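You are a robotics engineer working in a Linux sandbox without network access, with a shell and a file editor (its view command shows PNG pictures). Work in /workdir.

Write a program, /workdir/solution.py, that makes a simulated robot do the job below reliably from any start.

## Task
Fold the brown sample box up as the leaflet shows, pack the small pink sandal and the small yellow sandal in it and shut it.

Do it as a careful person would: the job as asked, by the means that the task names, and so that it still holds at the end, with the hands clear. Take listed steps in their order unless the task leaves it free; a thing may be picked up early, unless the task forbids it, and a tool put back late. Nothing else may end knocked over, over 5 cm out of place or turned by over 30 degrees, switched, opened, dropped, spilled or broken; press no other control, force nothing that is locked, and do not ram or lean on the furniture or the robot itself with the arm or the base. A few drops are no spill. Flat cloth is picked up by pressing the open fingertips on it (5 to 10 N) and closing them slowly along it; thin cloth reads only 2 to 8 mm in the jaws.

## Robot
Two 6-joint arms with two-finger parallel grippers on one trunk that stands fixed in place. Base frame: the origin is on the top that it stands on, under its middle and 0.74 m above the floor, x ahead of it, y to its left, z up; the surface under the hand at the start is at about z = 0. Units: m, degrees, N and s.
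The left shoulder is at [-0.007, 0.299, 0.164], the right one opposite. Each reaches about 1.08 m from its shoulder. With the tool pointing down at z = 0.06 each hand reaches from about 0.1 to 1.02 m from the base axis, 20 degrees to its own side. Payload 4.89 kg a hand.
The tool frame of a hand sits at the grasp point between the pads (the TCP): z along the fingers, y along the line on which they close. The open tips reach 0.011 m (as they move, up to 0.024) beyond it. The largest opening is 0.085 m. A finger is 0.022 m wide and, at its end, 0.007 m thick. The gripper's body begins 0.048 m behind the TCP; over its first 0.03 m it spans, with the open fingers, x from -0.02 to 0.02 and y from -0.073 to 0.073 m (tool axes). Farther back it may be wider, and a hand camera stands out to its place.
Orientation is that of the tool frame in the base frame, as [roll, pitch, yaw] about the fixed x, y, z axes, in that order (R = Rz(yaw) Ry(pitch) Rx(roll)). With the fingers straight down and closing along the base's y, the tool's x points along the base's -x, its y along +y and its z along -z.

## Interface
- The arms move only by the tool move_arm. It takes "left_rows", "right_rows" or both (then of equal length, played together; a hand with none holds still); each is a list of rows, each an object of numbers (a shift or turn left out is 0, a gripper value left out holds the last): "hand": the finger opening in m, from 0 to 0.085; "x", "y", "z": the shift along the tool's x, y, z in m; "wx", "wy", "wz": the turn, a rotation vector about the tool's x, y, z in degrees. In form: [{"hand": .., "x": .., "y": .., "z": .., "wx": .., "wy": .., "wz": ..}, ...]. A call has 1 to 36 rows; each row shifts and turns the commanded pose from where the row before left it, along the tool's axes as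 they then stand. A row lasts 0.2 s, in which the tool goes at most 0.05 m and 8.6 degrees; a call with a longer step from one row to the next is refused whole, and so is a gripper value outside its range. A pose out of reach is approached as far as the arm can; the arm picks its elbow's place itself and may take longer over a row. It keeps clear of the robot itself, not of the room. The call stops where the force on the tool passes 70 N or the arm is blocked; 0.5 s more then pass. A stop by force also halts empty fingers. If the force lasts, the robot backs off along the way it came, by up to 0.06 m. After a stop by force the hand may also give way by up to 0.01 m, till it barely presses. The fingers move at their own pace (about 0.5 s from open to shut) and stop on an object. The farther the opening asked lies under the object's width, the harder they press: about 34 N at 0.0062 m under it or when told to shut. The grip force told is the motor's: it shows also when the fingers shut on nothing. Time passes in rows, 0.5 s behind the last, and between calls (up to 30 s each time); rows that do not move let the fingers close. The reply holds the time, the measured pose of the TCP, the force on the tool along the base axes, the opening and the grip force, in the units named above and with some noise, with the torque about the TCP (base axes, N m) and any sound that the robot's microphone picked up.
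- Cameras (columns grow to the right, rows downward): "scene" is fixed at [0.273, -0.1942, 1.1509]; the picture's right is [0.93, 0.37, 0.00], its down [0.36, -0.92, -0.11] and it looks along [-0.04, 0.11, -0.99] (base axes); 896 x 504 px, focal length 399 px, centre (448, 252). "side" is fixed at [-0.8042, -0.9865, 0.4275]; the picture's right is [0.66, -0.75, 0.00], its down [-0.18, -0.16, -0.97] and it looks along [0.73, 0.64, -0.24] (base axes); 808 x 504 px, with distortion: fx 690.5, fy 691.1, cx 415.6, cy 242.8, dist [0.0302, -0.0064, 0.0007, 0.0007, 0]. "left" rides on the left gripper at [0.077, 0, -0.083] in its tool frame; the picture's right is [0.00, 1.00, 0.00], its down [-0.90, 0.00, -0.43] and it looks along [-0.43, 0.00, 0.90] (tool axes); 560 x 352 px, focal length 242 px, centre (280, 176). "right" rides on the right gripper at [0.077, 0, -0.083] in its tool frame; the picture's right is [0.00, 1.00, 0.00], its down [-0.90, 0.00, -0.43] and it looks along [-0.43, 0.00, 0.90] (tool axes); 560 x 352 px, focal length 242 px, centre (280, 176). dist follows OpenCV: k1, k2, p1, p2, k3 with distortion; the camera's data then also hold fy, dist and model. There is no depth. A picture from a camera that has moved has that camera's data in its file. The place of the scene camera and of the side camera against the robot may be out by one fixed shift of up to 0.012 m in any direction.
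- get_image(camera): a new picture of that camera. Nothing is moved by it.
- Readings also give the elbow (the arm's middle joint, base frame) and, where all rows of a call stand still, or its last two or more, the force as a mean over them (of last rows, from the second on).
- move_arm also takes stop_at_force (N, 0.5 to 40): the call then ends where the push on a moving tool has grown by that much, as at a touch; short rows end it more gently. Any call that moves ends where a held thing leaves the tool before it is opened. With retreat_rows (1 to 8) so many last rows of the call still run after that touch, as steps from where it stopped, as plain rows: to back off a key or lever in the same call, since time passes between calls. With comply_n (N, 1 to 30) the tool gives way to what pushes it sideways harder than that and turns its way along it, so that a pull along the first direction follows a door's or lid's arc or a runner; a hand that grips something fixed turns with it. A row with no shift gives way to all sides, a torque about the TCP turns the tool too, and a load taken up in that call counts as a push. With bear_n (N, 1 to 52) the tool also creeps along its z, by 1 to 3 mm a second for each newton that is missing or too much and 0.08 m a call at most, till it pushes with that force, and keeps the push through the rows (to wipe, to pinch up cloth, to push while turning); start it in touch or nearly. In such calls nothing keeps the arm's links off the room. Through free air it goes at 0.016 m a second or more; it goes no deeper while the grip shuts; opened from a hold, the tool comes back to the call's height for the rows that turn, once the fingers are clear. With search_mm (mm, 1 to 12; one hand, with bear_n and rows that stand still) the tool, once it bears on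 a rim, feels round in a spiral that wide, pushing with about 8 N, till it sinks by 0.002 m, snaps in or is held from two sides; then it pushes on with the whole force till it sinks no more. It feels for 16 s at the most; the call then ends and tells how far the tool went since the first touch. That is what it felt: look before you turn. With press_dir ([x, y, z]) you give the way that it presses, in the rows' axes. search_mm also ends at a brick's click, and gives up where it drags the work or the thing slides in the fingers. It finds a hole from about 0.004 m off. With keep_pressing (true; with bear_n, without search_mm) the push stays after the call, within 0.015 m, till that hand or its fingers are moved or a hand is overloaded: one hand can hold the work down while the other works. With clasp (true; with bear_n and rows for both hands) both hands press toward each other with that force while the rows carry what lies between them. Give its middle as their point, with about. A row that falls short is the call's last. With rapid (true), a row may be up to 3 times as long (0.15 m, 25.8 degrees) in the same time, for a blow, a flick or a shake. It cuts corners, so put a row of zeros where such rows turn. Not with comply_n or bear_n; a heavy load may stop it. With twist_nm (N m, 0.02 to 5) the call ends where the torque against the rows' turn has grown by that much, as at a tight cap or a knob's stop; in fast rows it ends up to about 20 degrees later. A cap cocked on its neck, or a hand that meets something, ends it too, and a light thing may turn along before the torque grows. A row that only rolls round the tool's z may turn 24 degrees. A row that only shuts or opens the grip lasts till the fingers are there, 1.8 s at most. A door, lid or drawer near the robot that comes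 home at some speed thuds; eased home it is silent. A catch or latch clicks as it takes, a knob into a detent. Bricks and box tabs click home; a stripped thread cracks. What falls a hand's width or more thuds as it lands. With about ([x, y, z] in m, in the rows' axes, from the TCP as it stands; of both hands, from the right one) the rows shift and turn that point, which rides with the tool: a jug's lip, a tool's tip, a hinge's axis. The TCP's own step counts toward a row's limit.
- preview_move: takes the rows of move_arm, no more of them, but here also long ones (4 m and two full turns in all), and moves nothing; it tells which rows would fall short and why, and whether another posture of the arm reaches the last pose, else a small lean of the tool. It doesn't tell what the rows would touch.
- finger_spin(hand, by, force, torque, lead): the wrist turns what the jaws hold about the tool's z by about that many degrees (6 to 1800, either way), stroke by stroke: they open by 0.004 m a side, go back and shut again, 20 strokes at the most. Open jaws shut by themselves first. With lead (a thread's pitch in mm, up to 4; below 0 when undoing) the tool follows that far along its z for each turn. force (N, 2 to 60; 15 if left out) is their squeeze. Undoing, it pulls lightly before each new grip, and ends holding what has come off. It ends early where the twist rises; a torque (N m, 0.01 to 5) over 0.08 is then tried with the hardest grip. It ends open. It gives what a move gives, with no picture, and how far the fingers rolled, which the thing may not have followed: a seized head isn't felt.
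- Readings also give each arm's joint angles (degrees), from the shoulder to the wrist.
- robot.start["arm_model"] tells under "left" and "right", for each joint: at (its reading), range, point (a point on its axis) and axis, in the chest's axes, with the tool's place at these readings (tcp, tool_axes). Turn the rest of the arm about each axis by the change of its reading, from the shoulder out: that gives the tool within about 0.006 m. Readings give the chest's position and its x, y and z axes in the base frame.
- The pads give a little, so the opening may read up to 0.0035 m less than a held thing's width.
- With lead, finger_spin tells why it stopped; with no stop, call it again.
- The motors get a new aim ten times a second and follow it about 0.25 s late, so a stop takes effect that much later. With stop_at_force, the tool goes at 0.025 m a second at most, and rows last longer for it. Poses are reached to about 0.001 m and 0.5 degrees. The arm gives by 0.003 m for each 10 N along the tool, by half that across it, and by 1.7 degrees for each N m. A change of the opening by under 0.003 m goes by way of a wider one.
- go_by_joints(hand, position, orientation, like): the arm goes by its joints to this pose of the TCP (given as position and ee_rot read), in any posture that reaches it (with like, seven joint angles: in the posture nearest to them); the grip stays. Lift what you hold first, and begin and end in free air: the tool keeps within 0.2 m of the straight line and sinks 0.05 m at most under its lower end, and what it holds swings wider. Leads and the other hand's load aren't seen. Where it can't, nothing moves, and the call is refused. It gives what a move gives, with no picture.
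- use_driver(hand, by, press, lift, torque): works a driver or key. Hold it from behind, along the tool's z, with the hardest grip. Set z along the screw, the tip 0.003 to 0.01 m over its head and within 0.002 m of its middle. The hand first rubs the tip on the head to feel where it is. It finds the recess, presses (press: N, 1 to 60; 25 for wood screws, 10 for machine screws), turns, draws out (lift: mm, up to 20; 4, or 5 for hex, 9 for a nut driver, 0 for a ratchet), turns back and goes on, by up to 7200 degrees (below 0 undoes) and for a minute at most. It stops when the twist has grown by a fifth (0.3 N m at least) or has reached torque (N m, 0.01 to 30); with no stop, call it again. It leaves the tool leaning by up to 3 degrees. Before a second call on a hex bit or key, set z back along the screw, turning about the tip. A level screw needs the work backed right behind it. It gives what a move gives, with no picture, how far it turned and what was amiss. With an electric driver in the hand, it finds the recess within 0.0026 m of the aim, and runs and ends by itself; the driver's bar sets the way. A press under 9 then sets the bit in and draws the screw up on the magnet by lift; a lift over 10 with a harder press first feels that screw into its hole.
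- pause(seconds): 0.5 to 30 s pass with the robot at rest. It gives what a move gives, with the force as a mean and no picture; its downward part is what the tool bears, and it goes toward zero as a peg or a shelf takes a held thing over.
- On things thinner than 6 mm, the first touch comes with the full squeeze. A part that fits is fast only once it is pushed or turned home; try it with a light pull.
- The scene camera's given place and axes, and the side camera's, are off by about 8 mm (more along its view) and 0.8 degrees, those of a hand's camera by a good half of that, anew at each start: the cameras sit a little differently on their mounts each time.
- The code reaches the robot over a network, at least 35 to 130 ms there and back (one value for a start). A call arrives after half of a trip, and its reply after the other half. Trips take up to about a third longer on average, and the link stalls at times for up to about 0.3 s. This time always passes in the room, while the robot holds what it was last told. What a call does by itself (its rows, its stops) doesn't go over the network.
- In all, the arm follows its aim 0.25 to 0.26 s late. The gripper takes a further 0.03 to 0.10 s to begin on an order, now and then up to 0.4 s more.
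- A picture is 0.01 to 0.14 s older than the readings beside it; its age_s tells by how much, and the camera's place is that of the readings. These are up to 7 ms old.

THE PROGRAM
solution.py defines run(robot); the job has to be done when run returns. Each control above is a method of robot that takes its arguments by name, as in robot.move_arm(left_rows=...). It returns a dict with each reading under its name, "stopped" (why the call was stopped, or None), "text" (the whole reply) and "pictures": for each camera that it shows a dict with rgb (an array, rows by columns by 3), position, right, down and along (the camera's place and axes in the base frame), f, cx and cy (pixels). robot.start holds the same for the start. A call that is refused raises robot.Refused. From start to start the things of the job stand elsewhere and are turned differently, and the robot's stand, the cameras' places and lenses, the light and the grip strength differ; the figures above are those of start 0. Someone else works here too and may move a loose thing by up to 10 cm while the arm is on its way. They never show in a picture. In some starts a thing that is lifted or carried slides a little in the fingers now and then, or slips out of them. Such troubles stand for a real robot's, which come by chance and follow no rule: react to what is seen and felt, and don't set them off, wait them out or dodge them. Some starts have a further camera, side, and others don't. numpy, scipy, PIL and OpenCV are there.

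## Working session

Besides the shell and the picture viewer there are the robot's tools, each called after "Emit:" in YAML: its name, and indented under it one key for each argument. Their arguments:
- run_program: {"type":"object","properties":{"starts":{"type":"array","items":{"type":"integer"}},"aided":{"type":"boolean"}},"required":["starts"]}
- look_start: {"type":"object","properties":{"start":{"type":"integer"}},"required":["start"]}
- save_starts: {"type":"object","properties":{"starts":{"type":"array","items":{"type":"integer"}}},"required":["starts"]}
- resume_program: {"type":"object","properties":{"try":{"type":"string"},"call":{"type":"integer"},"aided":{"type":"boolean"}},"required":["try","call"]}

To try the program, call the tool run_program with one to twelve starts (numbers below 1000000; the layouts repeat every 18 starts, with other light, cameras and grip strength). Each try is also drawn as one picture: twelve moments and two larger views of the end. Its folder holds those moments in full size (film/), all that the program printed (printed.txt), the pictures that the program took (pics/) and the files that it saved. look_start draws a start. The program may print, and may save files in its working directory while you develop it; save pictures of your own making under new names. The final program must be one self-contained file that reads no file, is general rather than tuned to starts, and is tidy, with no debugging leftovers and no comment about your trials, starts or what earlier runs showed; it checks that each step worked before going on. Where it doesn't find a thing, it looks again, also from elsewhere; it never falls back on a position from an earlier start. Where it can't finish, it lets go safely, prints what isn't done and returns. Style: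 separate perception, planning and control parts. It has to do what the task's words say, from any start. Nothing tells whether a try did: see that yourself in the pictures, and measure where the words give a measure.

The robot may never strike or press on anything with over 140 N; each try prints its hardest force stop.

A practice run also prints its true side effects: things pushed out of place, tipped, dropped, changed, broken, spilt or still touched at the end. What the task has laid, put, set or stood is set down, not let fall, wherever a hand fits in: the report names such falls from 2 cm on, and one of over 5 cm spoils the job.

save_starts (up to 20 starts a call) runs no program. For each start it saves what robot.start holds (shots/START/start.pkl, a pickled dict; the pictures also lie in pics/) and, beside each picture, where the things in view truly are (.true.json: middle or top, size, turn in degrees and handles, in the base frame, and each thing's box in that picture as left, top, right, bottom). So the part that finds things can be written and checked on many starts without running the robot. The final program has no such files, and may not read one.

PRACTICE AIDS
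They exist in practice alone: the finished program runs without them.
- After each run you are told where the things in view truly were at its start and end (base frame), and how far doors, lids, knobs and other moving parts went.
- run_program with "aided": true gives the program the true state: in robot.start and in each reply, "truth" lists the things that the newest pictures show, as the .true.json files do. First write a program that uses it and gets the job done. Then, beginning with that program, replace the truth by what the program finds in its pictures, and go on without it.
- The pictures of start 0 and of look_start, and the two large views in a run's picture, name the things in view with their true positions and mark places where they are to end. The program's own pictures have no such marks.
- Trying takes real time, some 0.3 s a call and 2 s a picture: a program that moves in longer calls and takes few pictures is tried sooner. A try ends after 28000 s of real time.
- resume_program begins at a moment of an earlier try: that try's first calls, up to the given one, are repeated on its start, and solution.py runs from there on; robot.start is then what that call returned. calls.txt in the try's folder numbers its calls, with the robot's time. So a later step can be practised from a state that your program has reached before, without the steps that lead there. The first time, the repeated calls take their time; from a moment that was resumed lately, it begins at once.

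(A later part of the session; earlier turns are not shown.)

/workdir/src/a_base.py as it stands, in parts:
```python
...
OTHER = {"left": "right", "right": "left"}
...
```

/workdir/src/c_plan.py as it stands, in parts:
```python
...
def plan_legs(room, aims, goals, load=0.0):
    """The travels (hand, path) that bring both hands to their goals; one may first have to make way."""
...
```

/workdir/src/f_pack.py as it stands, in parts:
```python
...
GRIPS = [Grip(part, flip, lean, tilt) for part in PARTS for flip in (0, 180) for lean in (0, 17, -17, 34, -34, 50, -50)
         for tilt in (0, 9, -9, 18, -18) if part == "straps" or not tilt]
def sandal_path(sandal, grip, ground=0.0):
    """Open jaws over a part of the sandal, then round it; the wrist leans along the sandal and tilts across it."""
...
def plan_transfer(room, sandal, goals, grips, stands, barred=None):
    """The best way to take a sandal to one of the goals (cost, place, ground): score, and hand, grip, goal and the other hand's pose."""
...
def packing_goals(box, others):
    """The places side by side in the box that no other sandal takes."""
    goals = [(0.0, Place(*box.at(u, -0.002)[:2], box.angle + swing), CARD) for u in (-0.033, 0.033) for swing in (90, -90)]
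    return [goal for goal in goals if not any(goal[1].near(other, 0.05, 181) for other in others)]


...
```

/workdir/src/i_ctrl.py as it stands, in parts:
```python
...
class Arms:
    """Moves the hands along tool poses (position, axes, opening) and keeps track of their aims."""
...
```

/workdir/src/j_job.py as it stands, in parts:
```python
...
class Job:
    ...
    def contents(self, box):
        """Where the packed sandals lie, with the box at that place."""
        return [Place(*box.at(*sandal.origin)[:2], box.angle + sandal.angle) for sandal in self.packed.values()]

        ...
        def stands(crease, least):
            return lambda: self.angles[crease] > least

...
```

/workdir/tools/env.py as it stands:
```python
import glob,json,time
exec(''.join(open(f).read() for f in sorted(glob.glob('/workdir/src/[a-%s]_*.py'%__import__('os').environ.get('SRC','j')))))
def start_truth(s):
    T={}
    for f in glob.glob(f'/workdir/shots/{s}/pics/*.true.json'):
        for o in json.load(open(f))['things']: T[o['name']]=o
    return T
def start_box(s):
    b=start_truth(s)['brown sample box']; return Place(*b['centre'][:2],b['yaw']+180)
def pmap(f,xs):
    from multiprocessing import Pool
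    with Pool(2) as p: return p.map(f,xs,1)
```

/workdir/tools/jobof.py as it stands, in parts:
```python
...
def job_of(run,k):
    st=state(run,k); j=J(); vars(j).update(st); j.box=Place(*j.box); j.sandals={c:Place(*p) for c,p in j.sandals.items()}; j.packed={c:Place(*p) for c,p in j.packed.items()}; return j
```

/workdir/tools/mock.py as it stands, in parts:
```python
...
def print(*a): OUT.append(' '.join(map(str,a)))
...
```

```bash
cd /workdir; sed -n 290,560p src/j_job.py; cat src/z_dev.py; cat exp/all.py tools/b.sh tools/jobof.py
```

```text
    def overlap(self, boxes):
        return Room(self.heaps).crowding(boxes, self.angles)[1]

    def pull_clear(self, course):
        for colour in COLOURS:
            self.clear_away(colour)
        way = way_out(self.box, course)
        overlap = self.overlap(way)
        self.drag(way[np.argmax(overlap < overlap.min() + 0.004)])

    def brush_clear(self, spots, course):
        """Looks whether something still lies on those spots of the blank, and brushes it off; notes how many of them it covered."""
        spots = self.box.origin + spots @ self.box.axes.T
        spots = covered([*(self.peer(spots.mean(0), 0.3, yaw) for yaw in (90, 0)), *self.views("scene")], spots)
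        self.tried.append(len(spots))
        if len(spots) > 1:
            options = list(brush_strokes(self.box, spots, course))
            hand, number, hold = chosen(plan_pair(self.room(sunk=0.08), options), "brush the blank")
            _, (over, *_), holds, path = options[number]
            self.arms.reach(self.room(), {hand: over, OTHER[hand]: backed(holds[hold][1], HOVER)})
            self.look_again()
            brush(self.arms, hand, holds[hold][1], path)

    def free_blank(self):
        """Slides the flat blank straight out from under what lies on it, and brushes off what comes along."""
        def pulled():
            overlap = self.overlap(way_out(self.box, course))
            return overlap[0] < overlap.min() + 0.008

        def brushed():
            return min(self.tried, default=2) < 2 or len(self.tried) > 2

        course = min((0, 90, 180, 270), key=lambda course: self.overlap(way_out(self.box, course)).sum())
        spots = spots_under(self.box, self.heaps)
        self.persist("pull the blank clear", pulled, lambda: self.pull_clear(course), 8)
        if len(spots) > 60:
            self.persist("brush the blank clear", brushed, lambda: self.brush_clear(spots, course))

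    def carry(self, goal):
        """Slides the box to the goal, or as far toward it as one grasp allows."""
        arms, room, sides = self.arms, self.room(), [side for side in (1, -1) if self.angles["side", side] > 60]
        route = plan_route(room, self.box, goal, self.angles)
        while len(route) > 1 and plan_alone(room, carry_paths(self.box, route, sides), arms.stands(room))[0] < 0:
            route = route[:len(route) * 2 // 3]
        hand, number = self.hover(list(carry_paths(self.box, route, sides)), "move the box")
        self.look_again()
        path = list(carry_paths(self.box, route, sides))[number][1]
        arms.must(hand, path[1])
        arms.must(hand, path[2], path[3], step=0.008, settle=2)
        if arms.width(hand) < 0.0012:
            raise Failed("the jaws missed the side wall")
        self.box = route[-1]
        arms.must(hand, *path[4:], settle=1)
        position, axes, _ = arms.aim[hand]
        clear = (position + 0.016 * np.sign(self.box.local(position)[0]) * self.box.u, axes, 0.07)
        arms.must(hand, (position, axes, 0.035), (position, axes, 0.035), clear, clear, backed(clear, 0.07))

    def bring(self, place, options, sweep, lid, hands):
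        """Moves the box to the place, or near it, where the panels have room to swing and the arms to work."""
        flat = max(self.angles["side", 1], self.angles["side", -1]) < 60
        places = places_round(self.box, 0.1, (0,)) if flat else places_round(place or self.box, 0.03, (0, 8, -8))
        if not flat and self.box.near(places[0], 0.012, 5):
            places.insert(0, self.box)
        high = np.max([self.room().crowding(places, {**self.angles, **angles})[0] for angles in sweep], 0)
        low = self.room().crowding(places, self.angles)[1]
        goal = chosen(plan_place(places, np.maximum(high - 0.004, 0) + np.maximum(low - low[0] - 0.01, 0),
                                 lambda box: plan_pair(self.room(box, lid=lid), options(box), hands)[0],
                                 AMPLE / 2 if self.tried[:-1] else FAIR), "work on the box")
        for _ in range(4):
            if self.box.near(goal, 0.008, 180 if flat else 2):
                return
            (self.drag if flat else self.carry)(goal)

    def set_up(self, place, options, sweep=({},), lid=None, hands=HANDS):
        """Gets the box and both hands ready for one of the options; returns the working hand, the other's hold and the detail."""
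        for colour in COLOURS:
            self.clear_away(colour)
        self.bring(place, options, sweep, lid, hands)
        ways = list(options(self.box))
        hand, number, hold = chosen(plan_pair(self.room(lid=lid), ways, hands, self.tried[:-1]), "work on the box")
        self.tried.append((hand, number))
        self.arms.reach(self.room(), {hand: ways[number][1][0], OTHER[hand]: backed(ways[number][2][hold][1], HOVER)})
        self.look_again()
        _, _, holds, detail = list(options(self.box))[number]
        return hand, holds[hold][1], detail

    def expect(self, *guesses):
        """Tells the next look how the creases may stand; they may also be as they were."""
        self.guesses = [*guesses, {}]

    def fold_panel(self, crease, place, options, last, *guesses):
        sweep = [{crease: angle} for angle in (14, 45, 90, last - 30)]
        hand, hold, stroke = self.set_up(place, lambda box: options(box, last), sweep)
        self.expect(*guesses, {crease: 30.0})
        fold_over(self.arms, hand, hold, stroke, self.angles[crease], last)
        self.look()

    def fold_side(self, side, place):
        self.fold_panel(("side", side), place, lambda box, last: side_strokes(box, side, last), SIDE_FOLD,
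                        {("side", side): 90.0, ("ear", side, 1): -39.0, ("ear", side, -1): -39.0})

    def fold_wing(self, side, place):
        self.fold_panel(("wing", side), place, lambda box, last: wing_strokes(box, side, last), WING_FOLD, {("wing", side): 90.0})

    def fold_flap(self, place):
        self.fold_panel("flap", place, flap_strokes, FLAP_FOLD, {"flap": float(FLAP_REST)})

    def fold_ear(self, side, end, place):
        ear = ("ear", side, end)
        hand, hold, path = self.set_up(place, lambda box: ear_twists(box, side, end, self.angles[ear]))
        self.expect({ear: 90.0}, {ear: 20.0})
        if not twist_ear(self.arms, hand, hold, path, 24 if end < 0 else 5):
            self.expect({ear: 45.0}, {ear: 15.0})
        self.look()

    def fold_front(self, place):
        arms = self.arms
        hand, hold, stroke = self.set_up(place, front_strokes, [{"inner": 90}, {"front": 45, "inner": 90}], hands=("left",))
        self.expect({"front": 90.0, "top": 85.0, "inner": 95.0}, {"front": 50.0, "top": 35.0, "inner": 65.0},
                    {"front": 50.0, "top": 3.0, "inner": 54.0}, {"inner": 45.0})
        roll_front(arms, hand, hold, stroke, self.angles["front"] + self.angles["top"] + self.angles["inner"])
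        self.press_rim(1, {OTHER[hand]: [arms.aim[hand]]})
        for side in (-1, 1):
            if self.clicks == 1:
                self.press_rim(side, arms.stands(self.room()))

    def press_rim(self, side, stands):
        """Presses the front wall home on one side; the other hand, if it holds the wall, lets go meanwhile."""
        arms, options = self.arms, list(rim_presses(self.box, side))
        hand, number, other = chosen(plan_alone(self.room(), options, stands), "press the tabs home")
        over, rim = options[number][1]
        arms.reach(self.room(), {hand: over, OTHER[hand]: other})
        self.clicks += press_tabs(arms, hand, rim, 2 - self.clicks)
        if other[0][2] < RIM:
            arms.grip(OTHER[hand], 0.035, 3)
            arms.must(OTHER[hand], raised(arms.aim[OTHER[hand]], 0.08), step=0.02)
        arms.must(hand, raised(rim, 0.008), over)
        self.look()

    def raise_back(self, place):
        hand, hold, path = self.set_up(place, lambda box: lid_lifts(box, self.angles["back"] + 0.6 * self.angles["lid"], self.contents(box)),
                                       lid=(0, 90))
        self.expect({"back": 35.0, "lid": 0.0})
        lift_lid(self.arms, hand, hold, path)
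        self.look()

    def shut_lid(self, place):
        arms = self.arms
        if self.angles["back"] + 0.6 * self.angles["lid"] < 24:
            self.raise_back(place)
        hand, hold, (path, along) = self.set_up(place, lid_pushes, lid=(0, 180 - TUCK_GAP), hands=("right",))
        self.expect(SHUT, {"back": 68.0, "lid": 53.0}, {"back": 85.0, "lid": 65.0})
        push_lid(arms, hand, hold, path)
        room, options = self.room(lid=(175 - TUCK_GAP, 180 - TUCK_GAP)), list(flap_shoves(self.box, along))
        shove = options[chosen(plan_alone(room, options, {OTHER[hand]: [arms.aim[hand]]}), "tuck the flap in")[1]][1]
        arms.reach(room, {OTHER[hand]: shove[0]})
        tuck_flap(arms, hand, self.box, along, shove)
        self.robot.pause(seconds=3)
        self.look()

    def move_sandal(self, colour, goals, grips, sunk=0.0):
        """Takes a sandal to one of the goals and sets it down there; returns False if there is no way to."""
        arms, room, sandal = self.arms, self.room(without=colour, sunk=sunk), self.sandals[colour]
        choice = plan_transfer(room, sandal, goals, grips, arms.stands(room), self.barred)[1] if goals else None
        if choice is None:
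            return False
        hand, grip, (_, goal, ground), other = choice
        arms.reach(room, {hand: sandal_path(sandal, grip)[0], OTHER[hand]: other})
        seen = search_sandal(self.views(hand), colour, sandal.origin[:2] - 0.03, sandal.origin[:2] + 0.03)
        if seen is None or not seen.near(sandal, 0.02, 12):
            self.find_sandal(colour)
            raise Failed(f"the {colour} sandal isn't where it was")
        over, pick = sandal_path(seen, grip, CARD * (off_blank(self.box, seen.origin) < 0))
        above, place = (opened(pose, 0.01) for pose in sandal_path(goal, grip, ground))
        self.barred = grip.part
        arms.must(hand, raised(pick, 0.06), step=0.025)
        arms.must(hand, pick, step=0.005, stop_at_force=20)
        self.barred = None
        gripped = arms.force(hand)[2] < 6 and arms.grip(hand, 0.01, 3) > 0.02
        if gripped:
            self.carry_sandal(room, hand, opened(over, 0.01), above, place)
            gripped = arms.width(hand) > 0.02
        arms.grip(hand, np.clip(arms.width(hand) + 0.008, pick[2] - 0.006, 0.085), 3)
        arms.must(hand, raised(arms.aim[hand], max(0.0, over[0][2] - arms.aim[hand][0][2])))
        self.sandals[colour] = gripped and search_sandal(self.views(hand), colour, goal.origin[:2] - 0.05, goal.origin[:2] + 0.05) or seen
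        if self.sandals[colour] is seen:
            self.find_sandal(colour)
            raise Failed(f"the jaws missed the {colour} sandal or lost it")
        return True

    def carry_sandal(self, room, hand, over, above, place):
        """Takes what the jaws hold to its place; if the way is barred, it is put back."""
        arms, pick = self.arms, self.arms.aim[hand]
        try:
            arms.must(hand, over, step=0.025)
            if arms.width(hand) > 0.02:
                arms.reach(room, {hand: above}, SANDAL_REACH)
            if arms.width(hand) > 0.02:
                arms.must(hand, raised(place, 0.02), step=0.025)
                arms.move(hand, raised(place, 0.0005), step=0.008)
        except Failed:
            arms.move(hand, raised(arms.aim[hand], over[0][2] - arms.aim[hand][0][2]), over, pick, step=0.025)
            raise

    def park(self, colour, boxes):
        """Puts a sandal on a free place. Where that is tight, it looks closely, leaves the heaps less room, or moves the other one."""
        for sunk in (0.0, 0.02, 0.04):
            if self.move_sandal(colour, parking_goals(self.room(without=colour), boxes, 0.008 + 0.4 * sunk), GRIPS, sunk):
                return
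            self.find_sandal(colour)
        for other in set(self.sandals) - {colour}:
            goals = parking_goals(self.room(without=other), boxes, 0.016)
            self.move_sandal(other, [goal for goal in goals if not goal[1].near(self.sandals[other], 0.05, 181)], GRIPS, 0.02)
        raise Failed(f"no room to put the {colour} sandal aside")

    def clear_away(self, colour):
        """Puts a sandal aside if it lies where the box will need room."""
        boxes = [self.box, *(WORK_PLACES if self.angles["back"] < 12 else ())]
        for _ in range(0 if colour in self.packed else TRIES):
            if colour not in self.sandals:
                self.find_sandal(colour)
            if room_beside(self.sandals[colour], boxes) > 0.012:
                return
            self.park(colour, boxes)

    def pack(self, colour):
        self.look()
        goals = packing_goals(self.box, self.contents(self.box))
        if self.move_sandal(colour, goals, [grip for grip in GRIPS if abs(grip.lean) < 40 and abs(grip.tilt) < 10]):
            self.look()
            if lies_in(self.box, self.sandals[colour]):
                sandal = self.sandals.pop(colour)
                self.packed[colour] = Place(*self.box.local(sandal.origin)[:2], sandal.angle - self.box.angle)
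        else:
            self.park(colour, [self.box])

    def work(self):
        def stands(crease, least):
            return lambda: self.angles[crease] > least

        self.persist("find the box", lambda: self.heaps is not None, self.survey, 3)
        self.free_blank()
        self.persist("fold the left side up", stands(("side", 1), 78), lambda: self.fold_side(1, None), 8)
        self.persist("fold the right side up", stands(("side", -1), 78), lambda: self.fold_side(-1, SIDE_PLACE))
        for side, end, place in ((1, 1, SIDE_PLACE), (1, -1, SIDE_PLACE), (-1, 1, SIDE_PLACE), (-1, -1, FRONT_PLACE)):
            self.persist("turn an ear in", stands(("ear", side, end), 70), lambda: self.fold_ear(side, end, place))
        self.persist("roll the front wall in", lambda: self.clicks and self.angles["front"] > 78, lambda: self.fold_front(FRONT_PLACE))
        self.persist("fold the left wing", stands(("wing", 1), 78), lambda: self.fold_wing(1, FLAP_PLACE))
        self.persist("fold the flap", stands("flap", 45), lambda: self.fold_flap(FLAP_PLACE))
        self.persist("fold the right wing", stands(("wing", -1), 78), lambda: self.fold_wing(-1, WING_PLACE))
        self.persist("raise the back wall", stands("back", 27), lambda: self.raise_back(LID_PLACE))
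        for colour in COLOURS:
            self.persist(f"pack the {colour} sandal", lambda: colour in self.packed, lambda: self.pack(colour), 8)
        self.persist("shut the lid", lambda: self.angles["back"] + self.angles["lid"] > 172, lambda: self.shut_lid(LID_PLACE))


def run(robot):
    job = Job(robot)
    try:
        job.work()
        print("The box is folded, packed and shut.")
    except (Failed, robot.Refused) as trouble:
        job.arms.let_go()
        print(f"Not done: {trouble}, and the steps after it.")


import time, pickle, json, sys, base64, traceback
np.set_printoptions(suppress=True,linewidth=200)
_AIM=open('aims.txt','w'); _LOG=open('log.txt','w')
def log(*a): _print(*a,file=_LOG,flush=True)
_print=print; _T0=time.time(); LIMIT=2400
def print(*a): log('PRINT',*a); _print(*a)
SHORT={'front':'fw','top':'wt','inner':'iw','back':'bw','lid':'lid','flap':'lf'}
for _s,_n in ((1,'l'),(-1,'r')): SHORT.update({('side',_s):_n+'s',('wing',_s):_n+'lw',('ear',_s,1):_n+'fe',('ear',_s,-1):_n+'be'})
class Spy:
    def __init__(s,robot):
        s.job=None; s.r=robot; s.start=robot.start; s.n=0; s.T={}; s.take(robot.start); s.Refused=robot.Refused; s.t=0; s.last=''
    def mark(s):
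        j=s.job; d={k:v for k,v in vars(j).items() if k not in('robot','arms') and not callable(v)}
        P=lambda p:p and (*map(float,p.origin[:2]),float(p.angle))
        d['box']=P(j.box); d['sandals']={c:P(p) for c,p in j.sandals.items()}; d['aim']=j.arms.aim; d['packed']={c:P(p) for c,p in j.packed.items()}
        _print(json.dumps([s.n,base64.b64encode(pickle.dumps(d)).decode()]),file=_AIM,flush=True)
    def take(s,rep):
        if 'truth' in rep: s.T.update({t['name'].replace('brown sample box','').strip() or 'box':t for t in rep['truth']})
        s.t=rep.get('time',getattr(s,'t',0))
    def __getattr__(s,k):
        def f(**kw):
            if time.time()-_T0>LIMIT: raise TimeoutError('WATCHDOG')
            t0=time.time(); rep=getattr(s.r,k)(**kw); t0=time.time()-t0
            if k!='preview_move': s.n+=1
            s.take(rep)
            if k=='move_arm':
                who=[fr for fr in traceback.extract_stack() if fr.name not in('f','send','move','must','grip','settle','push','bear_down')][-1]
                nt=[l[:170] for l in rep['text'].split('\n') if l and not re.match(r'(time|left_|right_|chest|left joints|right joints)',l) and 'stops so far' not in l]
                h=[h for h in HANDS if h+'_rows' in kw][0]; B=s.job.box or Place(0,0,0); A=angles(s); old=set(s.last.split()); s.last=A; x=s.T.get('box')
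                log(' #%d'%s.n,who.name,h[0],len(kw[h+'_rows']),(B.local(np.array(rep[h+'_position']))*1000).round().astype(int),'F',(np.array(rep[h+'_contact_force'])@B.axes).round(1 if who.name=='raise_panel' else 0).astype(float if who.name=='raise_panel' else int),'w%.1f'%(rep[h+'_gripper_width']*1000),
                    x and (B.local(np.array(x['centre']))[:2]*1000).round().astype(int),x and round(wrap(x['yaw']+180-B.angle)),x and x['tilt'] or '',' '.join(a for a in A.split() if a not in old),'SLOW%.0f'%t0 if t0>6+len(kw[h+'_rows']) else '',*nt)
            return rep
        return f
def true_angles(spy): return {(''.join(w[0] for w in k.split()) if ' ' in k else k):v['now'] for k,v in spy.T.items() if 'now' in v}
def angles(spy): return ' '.join('%s=%.0f'%(k,v) for k,v in sorted(true_angles(spy).items()) if abs(v)>0.7)+''.join(' shirt=%.0f,%.0f'%tuple(2*round(500*x) for x in t['centre'][:2]) for k,t in spy.T.items() if k=='grey t-shirt')
def true_box(spy):
    T=spy.T; b=T['box']; az=b['yaw']+180; B=Place(*b['centre'][:2],az); d=[]
    for k,t in T.items():
        if k in('lid flap','inner wall','lid') and 'pivot' in t and t['pivot'][2]<0.006:
            l=B.local(np.array(t['pivot'])); d.append((l[1],l[0]))
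    if d:
        d=np.array(d); az-=math.degrees((d[:,0]*d[:,1]).sum()/(d[:,0]**2).sum())
    return Place(*b['centre'][:2],az)
def true_sandal(spy,c):
    t=spy.T.get('small %s sandal'%c); return t and Place(*t['centre'][:2],t['yaw'])
fmt=lambda p:p and '(%.0f,%.0f,%.1f)'%(*p.origin[:2]*1000,p.angle)
dif=lambda a,b:a and b and '[%.1f %.1f %.1f]'%(*b.local(a.origin)[:2]*1000,wrap(a.angle-b.angle))
def begin(robot):
    spy=Spy(robot); job=spy.job=Job(spy); G=globals()
    if RESUME:
        spy.n=RESUME[0]; d=pickle.loads(base64.b64decode(RESUME[1])); job.arms.aim=d.pop('aim'); vars(job).update(d)
        job.box=job.box and Place(*job.box); job.sandals={c:Place(*p) for c,p in job.sandals.items()}; job.packed={c:Place(*job.packed[c]) if isinstance(job.packed,dict) else Place(*job.box.local(job.sandals[c].origin)[:2],job.sandals.pop(c).angle-job.box.angle) for c in job.packed}
    def wrapf(name,after):
        old=G[name]
        def new(*a,**k):
            t=time.time(); r=old(*a,**k); after(r,time.time()-t,*a); return r
        G[name]=new
    def seen(f,t,*a):
        A=true_angles(spy)
        log('FIT #%d t%.0f'%(spy.n,spy.t),fmt(f.box),'box' in spy.T and dif(f.box,true_box(spy)),f.agreed,f.denied,(f.spread[:3]*(1000,1000,1)).round(1),'' if f.sound else 'UNSOUND',
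            ' '.join('%s=%.0f/%.0f'%(SHORT[c],v,A.get(SHORT[c],999)) for c,v in f.angles.items() if abs(v)>2 or abs(A.get(SHORT[c],0))>2).replace('/999',''),'%.1fs'%t)
    wrapf('track_box',seen)
    wrapf('plan_pair',lambda r,t,*a:log('pair',round(r[0],3),r[1] and (r[1][0],int(r[1][1]),int(r[1][2])),'%.1fs'%t))
    wrapf('plan_transfer',lambda r,t,*a:log('transfer',round(r[0],3),r[1] and (r[1][0],*r[1][1],fmt(r[1][2][1])),'%.1fs'%t))
    wrapf('plan_legs',lambda r,t,*a:(t>2 or r is None) and log('legs',r and [h for h,p in r],'%.1fs'%t))
    def ss(r,t,views,c,low,high):
        T=true_sandal(spy,c)
        if high[0]-low[0]<0.2 or (r and T and not r.near(T,0.012,10)): log('sandal',c,fmt(r),dif(r,T),T and (spy.T['small %s sandal'%c]['centre'][2],spy.T['small %s sandal'%c]['tilt']))
    wrapf('search_sandal',ss)
    old=job.persist
    def persist(what,done,action,*a):
        def act():
            log('STEP',what,'#%d t%.0f'%(spy.n,spy.t),time.strftime('%X'),fmt(job.box),'box' in spy.T and dif(job.box,true_box(spy))); spy.mark(); action()
        old(what,done,act,*a)
    job.persist=persist
    return spy,job
def run(robot):
    spy,job=begin(robot)
    try: main(spy,job)
    except Exception as e: log('EXC',repr(e)[:300],[(f.name,f.lineno) for f in traceback.extract_tb(e.__traceback__)])
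    spy.mark(); log('END #%d t%.0f'%(spy.n,spy.t),time.strftime('%X'),angles(spy))
def main(spy,job): job.work()
#!/bin/bash
# b.sh exp.py [run call]
cd /workdir; cat src/[a-y]_*.py src/z_dev.py $1 > solution.py
python3 - $2 $3 >> solution.py <<'Q'
import sys,json,glob
r=None
if len(sys.argv)>2:
    for f in glob.glob('runs/%s*/**/aims.txt'%sys.argv[1],recursive=True):
        for l in open(f):
            j=json.loads(l)
            if j[0]==int(sys.argv[2]): r=j
    assert r
print('RESUME=',r)
Q
python3 -m py_compile solution.py; date
exec(open('/workdir/tools/looks.py').read())
class J(Job):
    def __init__(s): pass
def job_of(run,k):
    st=state(run,k); j=J(); vars(j).update(st); j.box=Place(*j.box); j.sandals={c:Place(*p) for c,p in j.sandals.items()}; j.packed={c:Place(*p) for c,p in j.packed.items()}; return j
```

```bash
cd /workdir; diff <(cat old/final_v2.py) old/final_v3.py | head -150; cat tools/looks.py | head -40; ls -d runs/*/ | tail -120 | tr '\n' ' '
```

```text
155a156,157
> SPOTS = np.array([spot + CARD * UP for spot in grid_over((-0.156, -0.356), (79, 142), 0.004).reshape(-1, 3)
>                   if any(cv2.pointPolygonTest(np.float32(panel[3]), tuple(spot[:2]), True) > 0.002 for panel in PANELS.values())])
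501a504,508
> 
> def covered(views, spots):
>     """Those of the spots at which no view shows the card or the ground."""
>     return spots[np.max([view.sample(view.known, spots) for view in views], 0) < 0.3]
> 
655c662
<          "right": [(vec(0.36, -0.42, 0.3), pointing_down(180), 0.0), (vec(-0.235, -0.625, 0.35), pointing_down(35), 0.0)]}
---
>          "right": [(vec(0.36, -0.42, 0.3), pointing_down(180), 0.0), (vec(-0.225, -0.64, 0.35), pointing_down(38), 0.0)]}
916a924,928
> def way_out(place, course):
>     """The places along a straight way that begins at the given one; the course counts from its own turn."""
>     return [Place(*(place.origin + far * heading(place.angle + course))[:2], place.angle) for far in np.linspace(0, 0.1, 11)]
> 
> 
921c933
<         if len(tested) < 25 and not any(places[i].near(other, 0.016, 1) for other in tested):
---
>         if (len(tested) < 25 or best[0] < FAIR) and not any(places[i].near(other, 0.016, 1) for other in tested):
949a962,967
> def spots_under(box, heaps):
>     """The spots of the flat blank that a heap may cover."""
>     spots = box.origin + SPOTS @ box.axes.T
>     return SPOTS[np.min([np.linalg.norm((spots - foot)[:, :2], axis=1) - radius for foot, _, radius in heaps], 0, initial=1) < FRINGE]
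> 
> 
960a979,994
> def brush_strokes(box, spots, course):
>     """Parted fingertips sweep over those spots of the flat blank, against its course and past its edge."""
>     back, across = heading(box.angle + course), heading(box.angle + course + 90)
>     middle = np.median(spots, 0)
>     behind = (spots - middle) @ back
>     start, end = middle + (behind.max() + 0.03) * back, middle + (behind.min() - 0.02) * back
>     holds = [hold for far in (0.09, 0.14) for aside in (0, 0.06, -0.06, 0.12, -0.12)
>              for hold in pins([start + far * back + aside * across], 0.05 * abs(aside))
>              if off_blank(box, start + far * back + aside * across) < -0.02]
>     for lean in (0, 15, -15):
>         for yaw, opening in ((0, 0.03), (180, 0.03), (90, 0.0), (-90, 0.0)):
>             axes = turn(across, lean) @ pointing_down(azimuth(back) + yaw)
>             path = [tip_pose(tip + (0.001 + TIPS[0] * abs(sind(lean))) * UP, axes, opening) for tip in (start, (start + end) / 2, end)]
>             yield abs(lean) * 2e-4 + 0.008 * (not opening), [raised(path[0], HOVER), *path], holds, path
> 
> 
1445a1480,1487
> def brush(arms, hand, hold, path):
>     arms.pin(OTHER[hand], hold, 20)
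>     arms.must(hand, raised(path[0], 0.01))
>     arms.must(hand, *path, step=0.01)
>     arms.must(hand, raised(path[0], 0.01), raised(path[0], HOVER), step=0.02)
>     arms.unpin(OTHER[hand], hold)
> 
> 
1629,1633c1671,1673
<     def survey(self):
<         """Finds the box, the cameras' mounts, the sandals and the free part of the table."""
<         self.mounts[:] = 0
<         views = self.views(*CAMERAS)
<         target = search_box(views, FLAT, *WORK_AREA, range(0, 360, 4)).at(0.02, 0.02)
---
>     def look_round(self, target):
>         """Views of the target from several sides, by all cameras."""
>         views = []
1637a1678,1684
>         return views
> 
>     def survey(self):
>         """Finds the box, the cameras' mounts, the sandals and the free part of the table."""
>         self.mounts[:] = 0
>         views = self.views(*CAMERAS)
>         views += self.look_round(search_box(views, FLAT, *WORK_AREA, range(0, 360, 4)).at(0.02, 0.02))
1720,1721c1767
<     def pull_clear(self):
<         """Slides the flat blank out from under what lies on it."""
---
>     def pull_clear(self, course):
1724,1725c1770,1800
<         places = places_round(self.box, 0.1, (0,))
<         self.drag(places[np.argmin(self.overlap(places))])
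---
>         way = way_out(self.box, course)
>         overlap = self.overlap(way)
>         self.drag(way[np.argmax(overlap < overlap.min() + 0.004)])
> 
>     def brush_clear(self, spots, course):
>         """Looks whether something still lies on those spots of the blank, and brushes it off; notes how many of them it covered."""
>         spots = self.box.origin + spots @ self.box.axes.T
>         spots = covered([*(self.peer(spots.mean(0), 0.3, yaw) for yaw in (90, 0)), *self.views("scene")], spots)
>         self.tried.append(len(spots))
>         if len(spots) > 1:
>             options = list(brush_strokes(self.box, spots, course))
>             hand, number, hold = chosen(plan_pair(self.room(sunk=0.08), options), "brush the blank")
>             _, (over, *_), holds, path = options[number]
>             self.arms.reach(self.room(), {hand: over, OTHER[hand]: backed(holds[hold][1], HOVER)})
>             self.look_again()
>             brush(self.arms, hand, holds[hold][1], path)
> 
>     def free_blank(self):
>         """Slides the flat blank straight out from under what lies on it, and brushes off what comes along."""
>         def pulled():
>             overlap = self.overlap(way_out(self.box, course))
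>             return overlap[0] < overlap.min() + 0.008
> 
>         def brushed():
>             return min(self.tried, default=2) < 2 or len(self.tried) > 2
> 
>         course = min((0, 90, 180, 270), key=lambda course: self.overlap(way_out(self.box, course)).sum())
>         spots = spots_under(self.box, self.heaps)
>         self.persist("pull the blank clear", pulled, lambda: self.pull_clear(course), 8)
>         if len(spots) > 60:
>             self.persist("brush the blank clear", brushed, lambda: self.brush_clear(spots, course))
1930c2005
<         self.persist("pull the blank clear", lambda: self.overlap([self.box])[0] < 0.008, self.pull_clear)
---
>         self.free_blank()
exec(open('/workdir/tools/visenv.py').read())
import base64
SHORT={'front':'fw','top':'wt','inner':'iw','back':'bw','lid':'lid','flap':'lf'}
for _s,_n in ((1,'l'),(-1,'r')): SHORT.update({('side',_s):_n+'s',('wing',_s):_n+'lw',('ear',_s,1):_n+'fe',('ear',_s,-1):_n+'be'})
LONG={v:k for k,v in SHORT.items()}
def state(run,k=-1):
    L=[json.loads(l) for l in open(f'/workdir/runs/{run}/aims.txt')]; return pickle.loads(base64.b64decode(L[k][1]))
def looks(run):
    d=f'/workdir/runs/{run}'; fs=[f for f in sorted(glob.glob(d+'/pics/*.png')) if '/000_' not in f]
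    ns=[int(l.split()[0]) for l in open(d+'/calls.txt') if 'get_image' in l]; pic=dict(zip(ns,fs)); M=state(run)['mounts']
    for l in open(d+'/log.txt'):
        if l.startswith('FIT'):
            n=int(l.split()[1][1:]); x,y,a=map(float,re.search(r'\((.*?)\)',l)[1].split(','))
            est,tru=dict(FLAT),dict(FLAT)
            for k,e,t in re.findall(r'(\w+)=(-?\d+)(?:/(-?\d+))?',l): est[LONG[k]]=float(e); tru[LONG[k]]=float(t or e)
            f=[pic[i] for i in range(n-2,n+1) if i in pic]
            yield n,f,Place(x/1000,y/1000,a),est,tru,M
runs/072_start24/ runs/072_start30/ runs/072_start4/ runs/072_start5/ runs/073_start5/ runs/074_start5/ runs/075_start19/ runs/075_start20/ runs/075_start25/ runs/075_start26/ runs/075_start27/ runs/075_start28/ runs/075_start29/ runs/075_start30/ runs/076_start29/ runs/077_start29/ runs/078_start29/ runs/079_start29/ runs/080_start29/ runs/081_start29/ runs/082_start29/ runs/083_start29/ runs/084_start29/ runs/085_start29/ runs/086_start18/ runs/086_start23/ runs/086_start31/ runs/086_start32/ runs/086_start33/ runs/086_start34/ runs/086_start35/ runs/086_start37/ runs/087_start39/ runs/087_start40/ runs/087_start41/ runs/087_start42/ runs/087_start45/ runs/087_start47/ runs/087_start48/ runs/087_start49/ runs/088_start47/ runs/089_start50/ runs/089_start51/ runs/089_start52/ runs/089_start53/ runs/089_start54/ runs/089_start55/ runs/089_start56/ runs/089_start57/ runs/089_start58/ runs/090_start55/ runs/090_start56/ runs/090_start57/ runs/090_start58/ runs/091_start58/ runs/092_start55/ runs/093_start58/ runs/094_start58/ runs/095_start59/ runs/095_start60/ runs/095_start61/ runs/095_start62/ runs/095_start63/ runs/095_start64/ runs/095_start65/ runs/095_start66/ runs/095_start67/ runs/095_start74/ runs/095_start75/ runs/096_start60/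 runs/096_start67/ runs/097_start114/ runs/097_start24/ runs/097_start42/ runs/097_start6/ runs/097_start60/ runs/097_start67/ runs/097_start78/ runs/097_start96/ runs/098_start24/ runs/098_start42/ runs/098_start6/ runs/098_start60/ runs/098_start78/ runs/098_start96/ runs/099_start114/ runs/099_start24/ runs/099_start42/ runs/099_start56/ runs/099_start59/ runs/099_start6/ runs/099_start60/ runs/099_start67/ runs/099_start78/ runs/099_start96/ runs/100_start114/ runs/100_start24/ runs/100_start42/ runs/100_start6/ runs/100_start60/ runs/100_start78/ runs/100_start96/ runs/101_start24/ runs/101_start42/ runs/101_start6/ runs/101_start60/ runs/101_start78/ runs/101_start96/ runs/102_start132/ runs/102_start68/ runs/102_start69/ runs/102_start70/ runs/102_start71/ runs/102_start72/ runs/102_start73/ runs/102_start76/ runs/102_start77/ runs/102_start83/ runs/102_start85/ runs/102_start92/ 
```

```bash
cd /workdir; for s in 69 73 76; do echo == $s; cat runs/102_start$s/printed.txt | cut -c1-200; tail -22 runs/102_start$s/calls.txt | cut -c1-220; done
```

```text
== 69
Trouble with the step 'turn an ear in': the jaws missed the yellow sandal or lost it
Trouble with the step 'pack the pink sandal': no free path for the hands
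Trouble with the step 'pack the pink sandal': no free path for the hands
Trouble with the step 'pack the pink sandal': no free path for the hands
Trouble with the step 'pack the pink sandal': no free path for the hands
Trouble with the step 'pack the pink sandal': no free path for the hands
Trouble with the step 'pack the pink sandal': no free path for the hands
Trouble with the step 'pack the pink sandal': no free path for the hands
Trouble with the step 'pack the pink sandal': no free path for the hands
Not done: pack the pink sandal, and the steps after it.
357 618.9 s get_image
358 630.3 s get_image
359 630.5 s get_image
360 630.5 s get_image
361 631.0 s get_image
362 631.1 s get_image
363 631.2 s get_image
364 642.4 s get_image
365 642.5 s get_image
366 642.5 s get_image
367 643.0 s get_image
368 643.1 s get_image
369 643.2 s get_image
370 654.6 s get_image
371 654.7 s get_image
372 654.8 s get_image
373 655.3 s get_image
374 655.4 s get_image
375 655.5 s get_image
376 667.8 s get_image
377 667.9 s get_image
378 668.0 s get_image
== 73
Trouble with the step 'roll the front wall in': the left hand was stopped (stopped in row 9 (left hand): the force on the tool passed its limit at 74 N (the readings are from after the stop); the comm
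Trouble with the step 'pack the pink sandal': no free path for the hands
Trouble with the step 'pack the pink sandal': no free path for the hands
Trouble with the step 'pack the pink sandal': no free path for the hands
Trouble with the step 'pack the pink sandal': no free path for the hands
Trouble with the step 'pack the pink sandal': no free path for the hands
Trouble with the step 'pack the pink sandal': no free path for the hands
Trouble with the step 'pack the pink sandal': no free path for the hands
Trouble with the step 'pack the pink sandal': no free path for the hands
Not done: pack the pink sandal, and the steps after it.
529 917.0 s get_image
530 930.9 s get_image
531 931.0 s get_image
532 931.1 s get_image
533 931.7 s get_image
534 931.8 s get_image
535 931.9 s get_image
536 944.3 s get_image
537 944.5 s get_image
538 944.6 s get_image
539 945.0 s get_image
540 945.1 s get_image
541 945.2 s get_image
542 954.7 s get_image
543 954.8 s get_image
544 954.9 s get_image
545 955.4 s get_image
546 955.5 s get_image
547 955.6 s get_image
548 965.2 s get_image
549 965.3 s get_image
550 965.4 s get_image
== 76
Trouble with the step 'pack the pink sandal': no free path for the hands
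Trouble with the step 'pack the pink sandal': no free path for the hands
Trouble with the step 'pack the pink sandal': no free path for the hands
Trouble with the step 'pack the pink sandal': no free path for the hands
Trouble with the step 'pack the pink sandal': no free path for the hands
Trouble with the step 'pack the pink sandal': no free path for the hands
Trouble with the step 'pack the pink sandal': no free path for the hands
Trouble with the step 'pack the pink sandal': no free path for the hands
Not done: pack the pink sandal, and the steps after it.
343 589.9 s get_image
344 600.6 s get_image
345 600.8 s get_image
346 600.9 s get_image
347 601.4 s get_image
348 601.5 s get_image
349 601.6 s get_image
350 613.0 s get_image
351 613.1 s get_image
352 613.2 s get_image
353 613.6 s get_image
354 613.8 s get_image
355 613.8 s get_image
356 624.2 s get_image
357 624.3 s get_image
358 624.4 s get_image
359 624.9 s get_image
360 625.0 s get_image
361 625.1 s get_image
362 635.9 s get_image
363 636.0 s get_image
364 636.1 s get_image
```

```bash
cd /workdir; cat tools/visenv.py; nproc; cat > tools/pk.py <<'E'
exec(open('/workdir/tools/jobof.py').read())
import time
from multiprocessing import Pool
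def steps_of(run):
    S=[l for l in open(f'/workdir/runs/{run}/log.txt') if l.startswith('STEP')]
    return S
def test(a):
    run,k,what=a
    try: j=job_of(run,k)
    except Exception as e: return None
    colour='pink' if 'pink' in what else 'yellow'
    if colour not in j.sandals: return None
    arms=Arms.__new__(Arms); arms.aim=j.aim
    room=j.room(without=colour); s=j.sandals[colour]
    goals=packing_goals(j.box,j.contents(j.box))
    sc,ch=plan_transfer(room,s,goals,[g for g in GRIPS if abs(g.lean)<40 and abs(g.tilt)<10],arms.stands(room))
    if ch is None: return f'{run} {k} {colour} none'
    hand,grip,goal,other=ch
    legs=plan_legs(room,arms.aim,{hand:sandal_path(s,grip)[0],OTHER[hand]:other})
    return f'{run} {k} {colour} {sc:.3f} {hand} {tuple(grip)} other={other[0].round(2)} now={arms.aim[OTHER[hand]][0].round(2)} legs={legs and [h for h,p in legs]}'
if __name__=='__main__':
    A=[]
    for f in sorted(glob.glob('/workdir/runs/*/log.txt')):
        run=f.split('/')[-2]
        if int(run[:3])<86: continue
        for k,l in enumerate(steps_of(run)):
            if 'pack the' in l: A.append((run,k,l))
    with Pool(4) as p:
        for r in p.imap(test,A):
            if r: print(r,flush=True)
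E
time timeout 500 python3 tools/pk.py
```

```text
import os; os.environ['OPENBLAS_NUM_THREADS']='1'
exec(open('/workdir/tools/env.py').read())
import pickle,sys
np.set_printoptions(suppress=True,linewidth=200,precision=2)
def load(f):
    p=json.load(open(f[:-4]+'.json')); p['rgb']=cv2.imread(f)[...,::-1]; return p
def views_of(fs,M):
    pics=[load(f) for f in fs]; return [View(f.split('_')[-1][:-4],p,M) for f,p in zip(fs,pics)],pics
def draw(fit,pics,out,cols=3,sc=1.0):
    ims=[]
    for v,p in zip(fit.views,pics):
        im=cv2.resize(np.ascontiguousarray(p['rgb'][...,::-1]),None,fx=2,fy=2,interpolation=cv2.INTER_CUBIC)
        pa,sp,px,n=outline(v,fit.frames(fit.state))
        if len(px):
            o=card_edges(v,px,n,3)
            for q,e in zip(px,o): cv2.circle(im,tuple(np.rint(q*2+0.5).astype(int)),2,(255,0,0) if np.isnan(e) else (255,255,255) if abs(e)<0.7 else (0,0,255),-1)
            if v.camera==0:
                c=np.clip(px.mean(0)*2-(560,352),0,(1792-1120,1008-704)).astype(int); im=im[c[1]:c[1]+704,c[0]:c[0]+1120]
        ims.append(cv2.resize(im[:704,:1120],None,fx=sc/2,fy=sc/2,interpolation=cv2.INTER_AREA))
    while len(ims)%cols: ims.append(0*ims[0])
    cv2.imwrite(out,np.vstack([np.hstack(ims[i:i+cols]) for i in range(0,len(ims),cols)]))
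def start_sandal(s,c):
    t=start_truth(s).get('small %s sandal'%c); return t and Place(*t['centre'][:2],t['yaw'])
def err(a,b): return None if a is None or b is None else (np.append((a.origin-b.origin)[:2]*1000,wrap(a.angle-b.angle))).round(1)
2
086_start18 12 pink -0.005 left ('straps', 0, -34, 9) other=[ 0.38 -0.21  0.2 ] now=[ 0.38 -0.21  0.2 ] legs=['left']
086_start18 13 yellow 0.001 left ('straps', 180, 0, 0) other=[ 0.38 -0.21  0.2 ] now=[ 0.38 -0.21  0.2 ] legs=['left']
086_start31 13 pink 0.002 left ('straps', 180, 0, -9) other=[ 0.37 -0.21  0.2 ] now=[ 0.37 -0.21  0.2 ] legs=['left']
086_start31 14 yellow 0.001 right ('straps', 180, 0, -9) other=[0.3 0.3 0.3] now=[ 0.2  -0.09  0.15] legs=['left', 'right']
086_start32 12 pink -0.001 left ('straps', 180, -17, 0) other=[ 0.38 -0.21  0.2 ] now=[ 0.38 -0.21  0.2 ] legs=['left']
086_start32 13 pink 0.003 left ('straps', 0, 0, 0) other=[ 0.37 -0.21  0.19] now=[ 0.37 -0.21  0.19] legs=['left']
086_start32 14 yellow 0.001 right ('straps', 180, 0, 9) other=[0.3 0.3 0.3] now=[ 0.15 -0.14  0.15] legs=['left', 'right']
086_start33 12 pink 0.002 left ('straps', 180, 0, 9) other=[-0.22 -0.64  0.35] now=[ 0.37 -0.21  0.2 ] legs=None
086_start33 13 yellow -0.004 right ('straps', 180, 17, 0) other=[0.3 0.3 0.3] now=[ 0.15 -0.13  0.15] legs=['left', 'right']
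086_start34 12 pink 0.002 left ('straps', 180, 0, -9) other=[ 0.37 -0.21  0.2 ] now=[ 0.37 -0.21  0.2 ] legs=['left']
086_start34 13 yellow 0.000 right ('straps', 180, 0, 0) other=[0.3 0.3 0.3] now=[ 0.2  -0.1   0.15] legs=['left', 'right']
086_start35 13 pink 0.002 left ('straps', 180, 0, -9) other=[ 0.38 -0.21  0.2 ] now=[ 0.38 -0.21  0.2 ] legs=['left']
086_start35 14 yellow -0.001 left ('straps', 180, 0, 0) other=[ 0.38 -0.21  0.2 ] now=[ 0.38 -0.21  0.2 ] legs=['left']
086_start37 12 pink -0.002 left ('straps', 180, -17, 9) other=[ 0.37 -0.21  0.2 ] now=[ 0.37 -0.21  0.2 ] legs=['left']
086_start37 13 yellow 0.000 left ('straps', 180, 0, 0) other=[ 0.37 -0.21  0.2 ] now=[ 0.37 -0.21  0.2 ] legs=['left']
087_start39 12 pink 0.002 left ('straps', 180, 0, 9) other=[-0.22 -0.64  0.35] now=[ 0.38 -0.21  0.2 ] legs=None
087_start39 13 yellow 0.001 right ('straps', 180, 0, 9) other=[0.3 0.3 0.3] now=[ 0.16 -0.13  0.15] legs=['left', 'right']
087_start40 12 pink 0.002 left ('straps', 180, 0, 9) other=[-0.22 -0.64  0.35] now=[ 0.37 -0.21  0.2 ] legs=None
087_start40 13 yellow -0.000 left ('straps', 0, 0, 0) other=[ 0.37 -0.21  0.2 ] now=[ 0.37 -0.21  0.2 ] legs=['left']
087_start41 15 pink -0.002 left ('straps', 180, 17, -9) other=[ 0.37 -0.21  0.2 ] now=[ 0.37 -0.21  0.2 ] legs=['left']
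087_start41 16 yellow 0.000 right ('straps', 180, 0, -9) other=[0.3 0.3 0.3] now=[ 0.2  -0.09  0.16] legs=['left', 'right']
087_start42 14 pink -0.002 left ('straps', 180, 17, -9) other=[ 0.37 -0.21  0.2 ] now=[ 0.37 -0.21  0.2 ] legs=['left']
087_start42 15 yellow 0.001 left ('straps', 180, 0, 0) other=[ 0.37 -0.21  0.2 ] now=[ 0.37 -0.21  0.2 ] legs=['left']
087_start42 16 yellow 0.001 left ('straps', 180, 0, 0) other=[ 0.37 -0.21  0.2 ] now=[ 0.37 -0.21  0.2 ] legs=['left']
087_start45 12 pink 0.002 left ('straps', 180, 0, -9) other=[-0.22 -0.64  0.35] now=[ 0.37 -0.21  0.2 ] legs=None
087_start45 13 yellow -0.003 left ('straps', 180, 0, 0) other=[ 0.37 -0.21  0.2 ] now=[ 0.37 -0.21  0.2 ] legs=['left']
087_start48 12 pink 0.002 left ('straps', 180, 0, -9) other=[-0.22 -0.64  0.35] now=[ 0.37 -0.21  0.2 ] legs=None
087_start48 13 yellow -0.001 left ('straps', 180, 0, 0) other=[ 0.37 -0.21  0.2 ] now=[ 0.37 -0.21  0.2 ] legs=['left']
087_start49 13 pink 0.002 left ('straps', 180, 0, 9) other=[-0.22 -0.64  0.35] now=[ 0.37 -0.21  0.2 ] legs=None
087_start49 14 yellow -0.000 right ('straps', 0, 0, 0) other=[0.3 0.3 0.3] now=[ 0.15 -0.13  0.15] legs=['left', 'right']
088_start47 2 pink 0.002 left ('straps', 180, 0, -9) other=[ 0.38 -0.21  0.2 ] now=[ 0.38 -0.21  0.2 ] legs=['left']
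088_start47 3 yellow -0.001 left ('straps', 0, 0, 0) other=[-0.22 -0.64  0.35] now=[ 0.38 -0.21  0.2 ] legs=None
090_start55 12 pink -0.002 left ('straps', 180, -17, 9) other=[ 0.37 -0.21  0.2 ] now=[ 0.37 -0.21  0.2 ] legs=['left']
090_start55 13 pink -0.011 left ('straps', 0, -34, 9) other=[ 0.37 -0.21  0.2 ] now=[ 0.37 -0.21  0.2 ] legs=['left']
090_start55 14 yellow -0.000 right ('straps', 180, 0, 0) other=[0.3 0.3 0.3] now=[ 0.22 -0.12  0.16] legs=['left', 'right']
090_start56 13 pink -0.002 left ('straps', 180, -17, 0) other=[ 0.37 -0.21  0.2 ] now=[ 0.37 -0.21  0.2 ] legs=['left']
090_start56 14 yellow -0.001 left ('straps', 0, 0, 0) other=[ 0.37 -0.21  0.2 ] now=[ 0.37 -0.21  0.2 ] legs=['left']
090_start58 12 pink 0.002 left ('straps', 180, 0, 9) other=[-0.22 -0.64  0.35] now=[ 0.37 -0.21  0.2 ] legs=None
090_start58 13 yellow -0.001 left ('straps', 0, 0, 0) other=[ 0.37 -0.21  0.2 ] now=[ 0.37 -0.21  0.2 ] legs=['left']
094_start58 0 pink 0.002 left ('straps', 180, 0, 9) other=[-0.22 -0.64  0.35] now=[ 0.37 -0.21  0.2 ] legs=None
094_start58 1 yellow -0.000 left ('straps', 0, 0, 0) other=[ 0.37 -0.21  0.2 ] now=[ 0.37 -0.21  0.2 ] legs=['left']
real	0m48.550s
user	1m28.226s
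sys	0m0.208s
```

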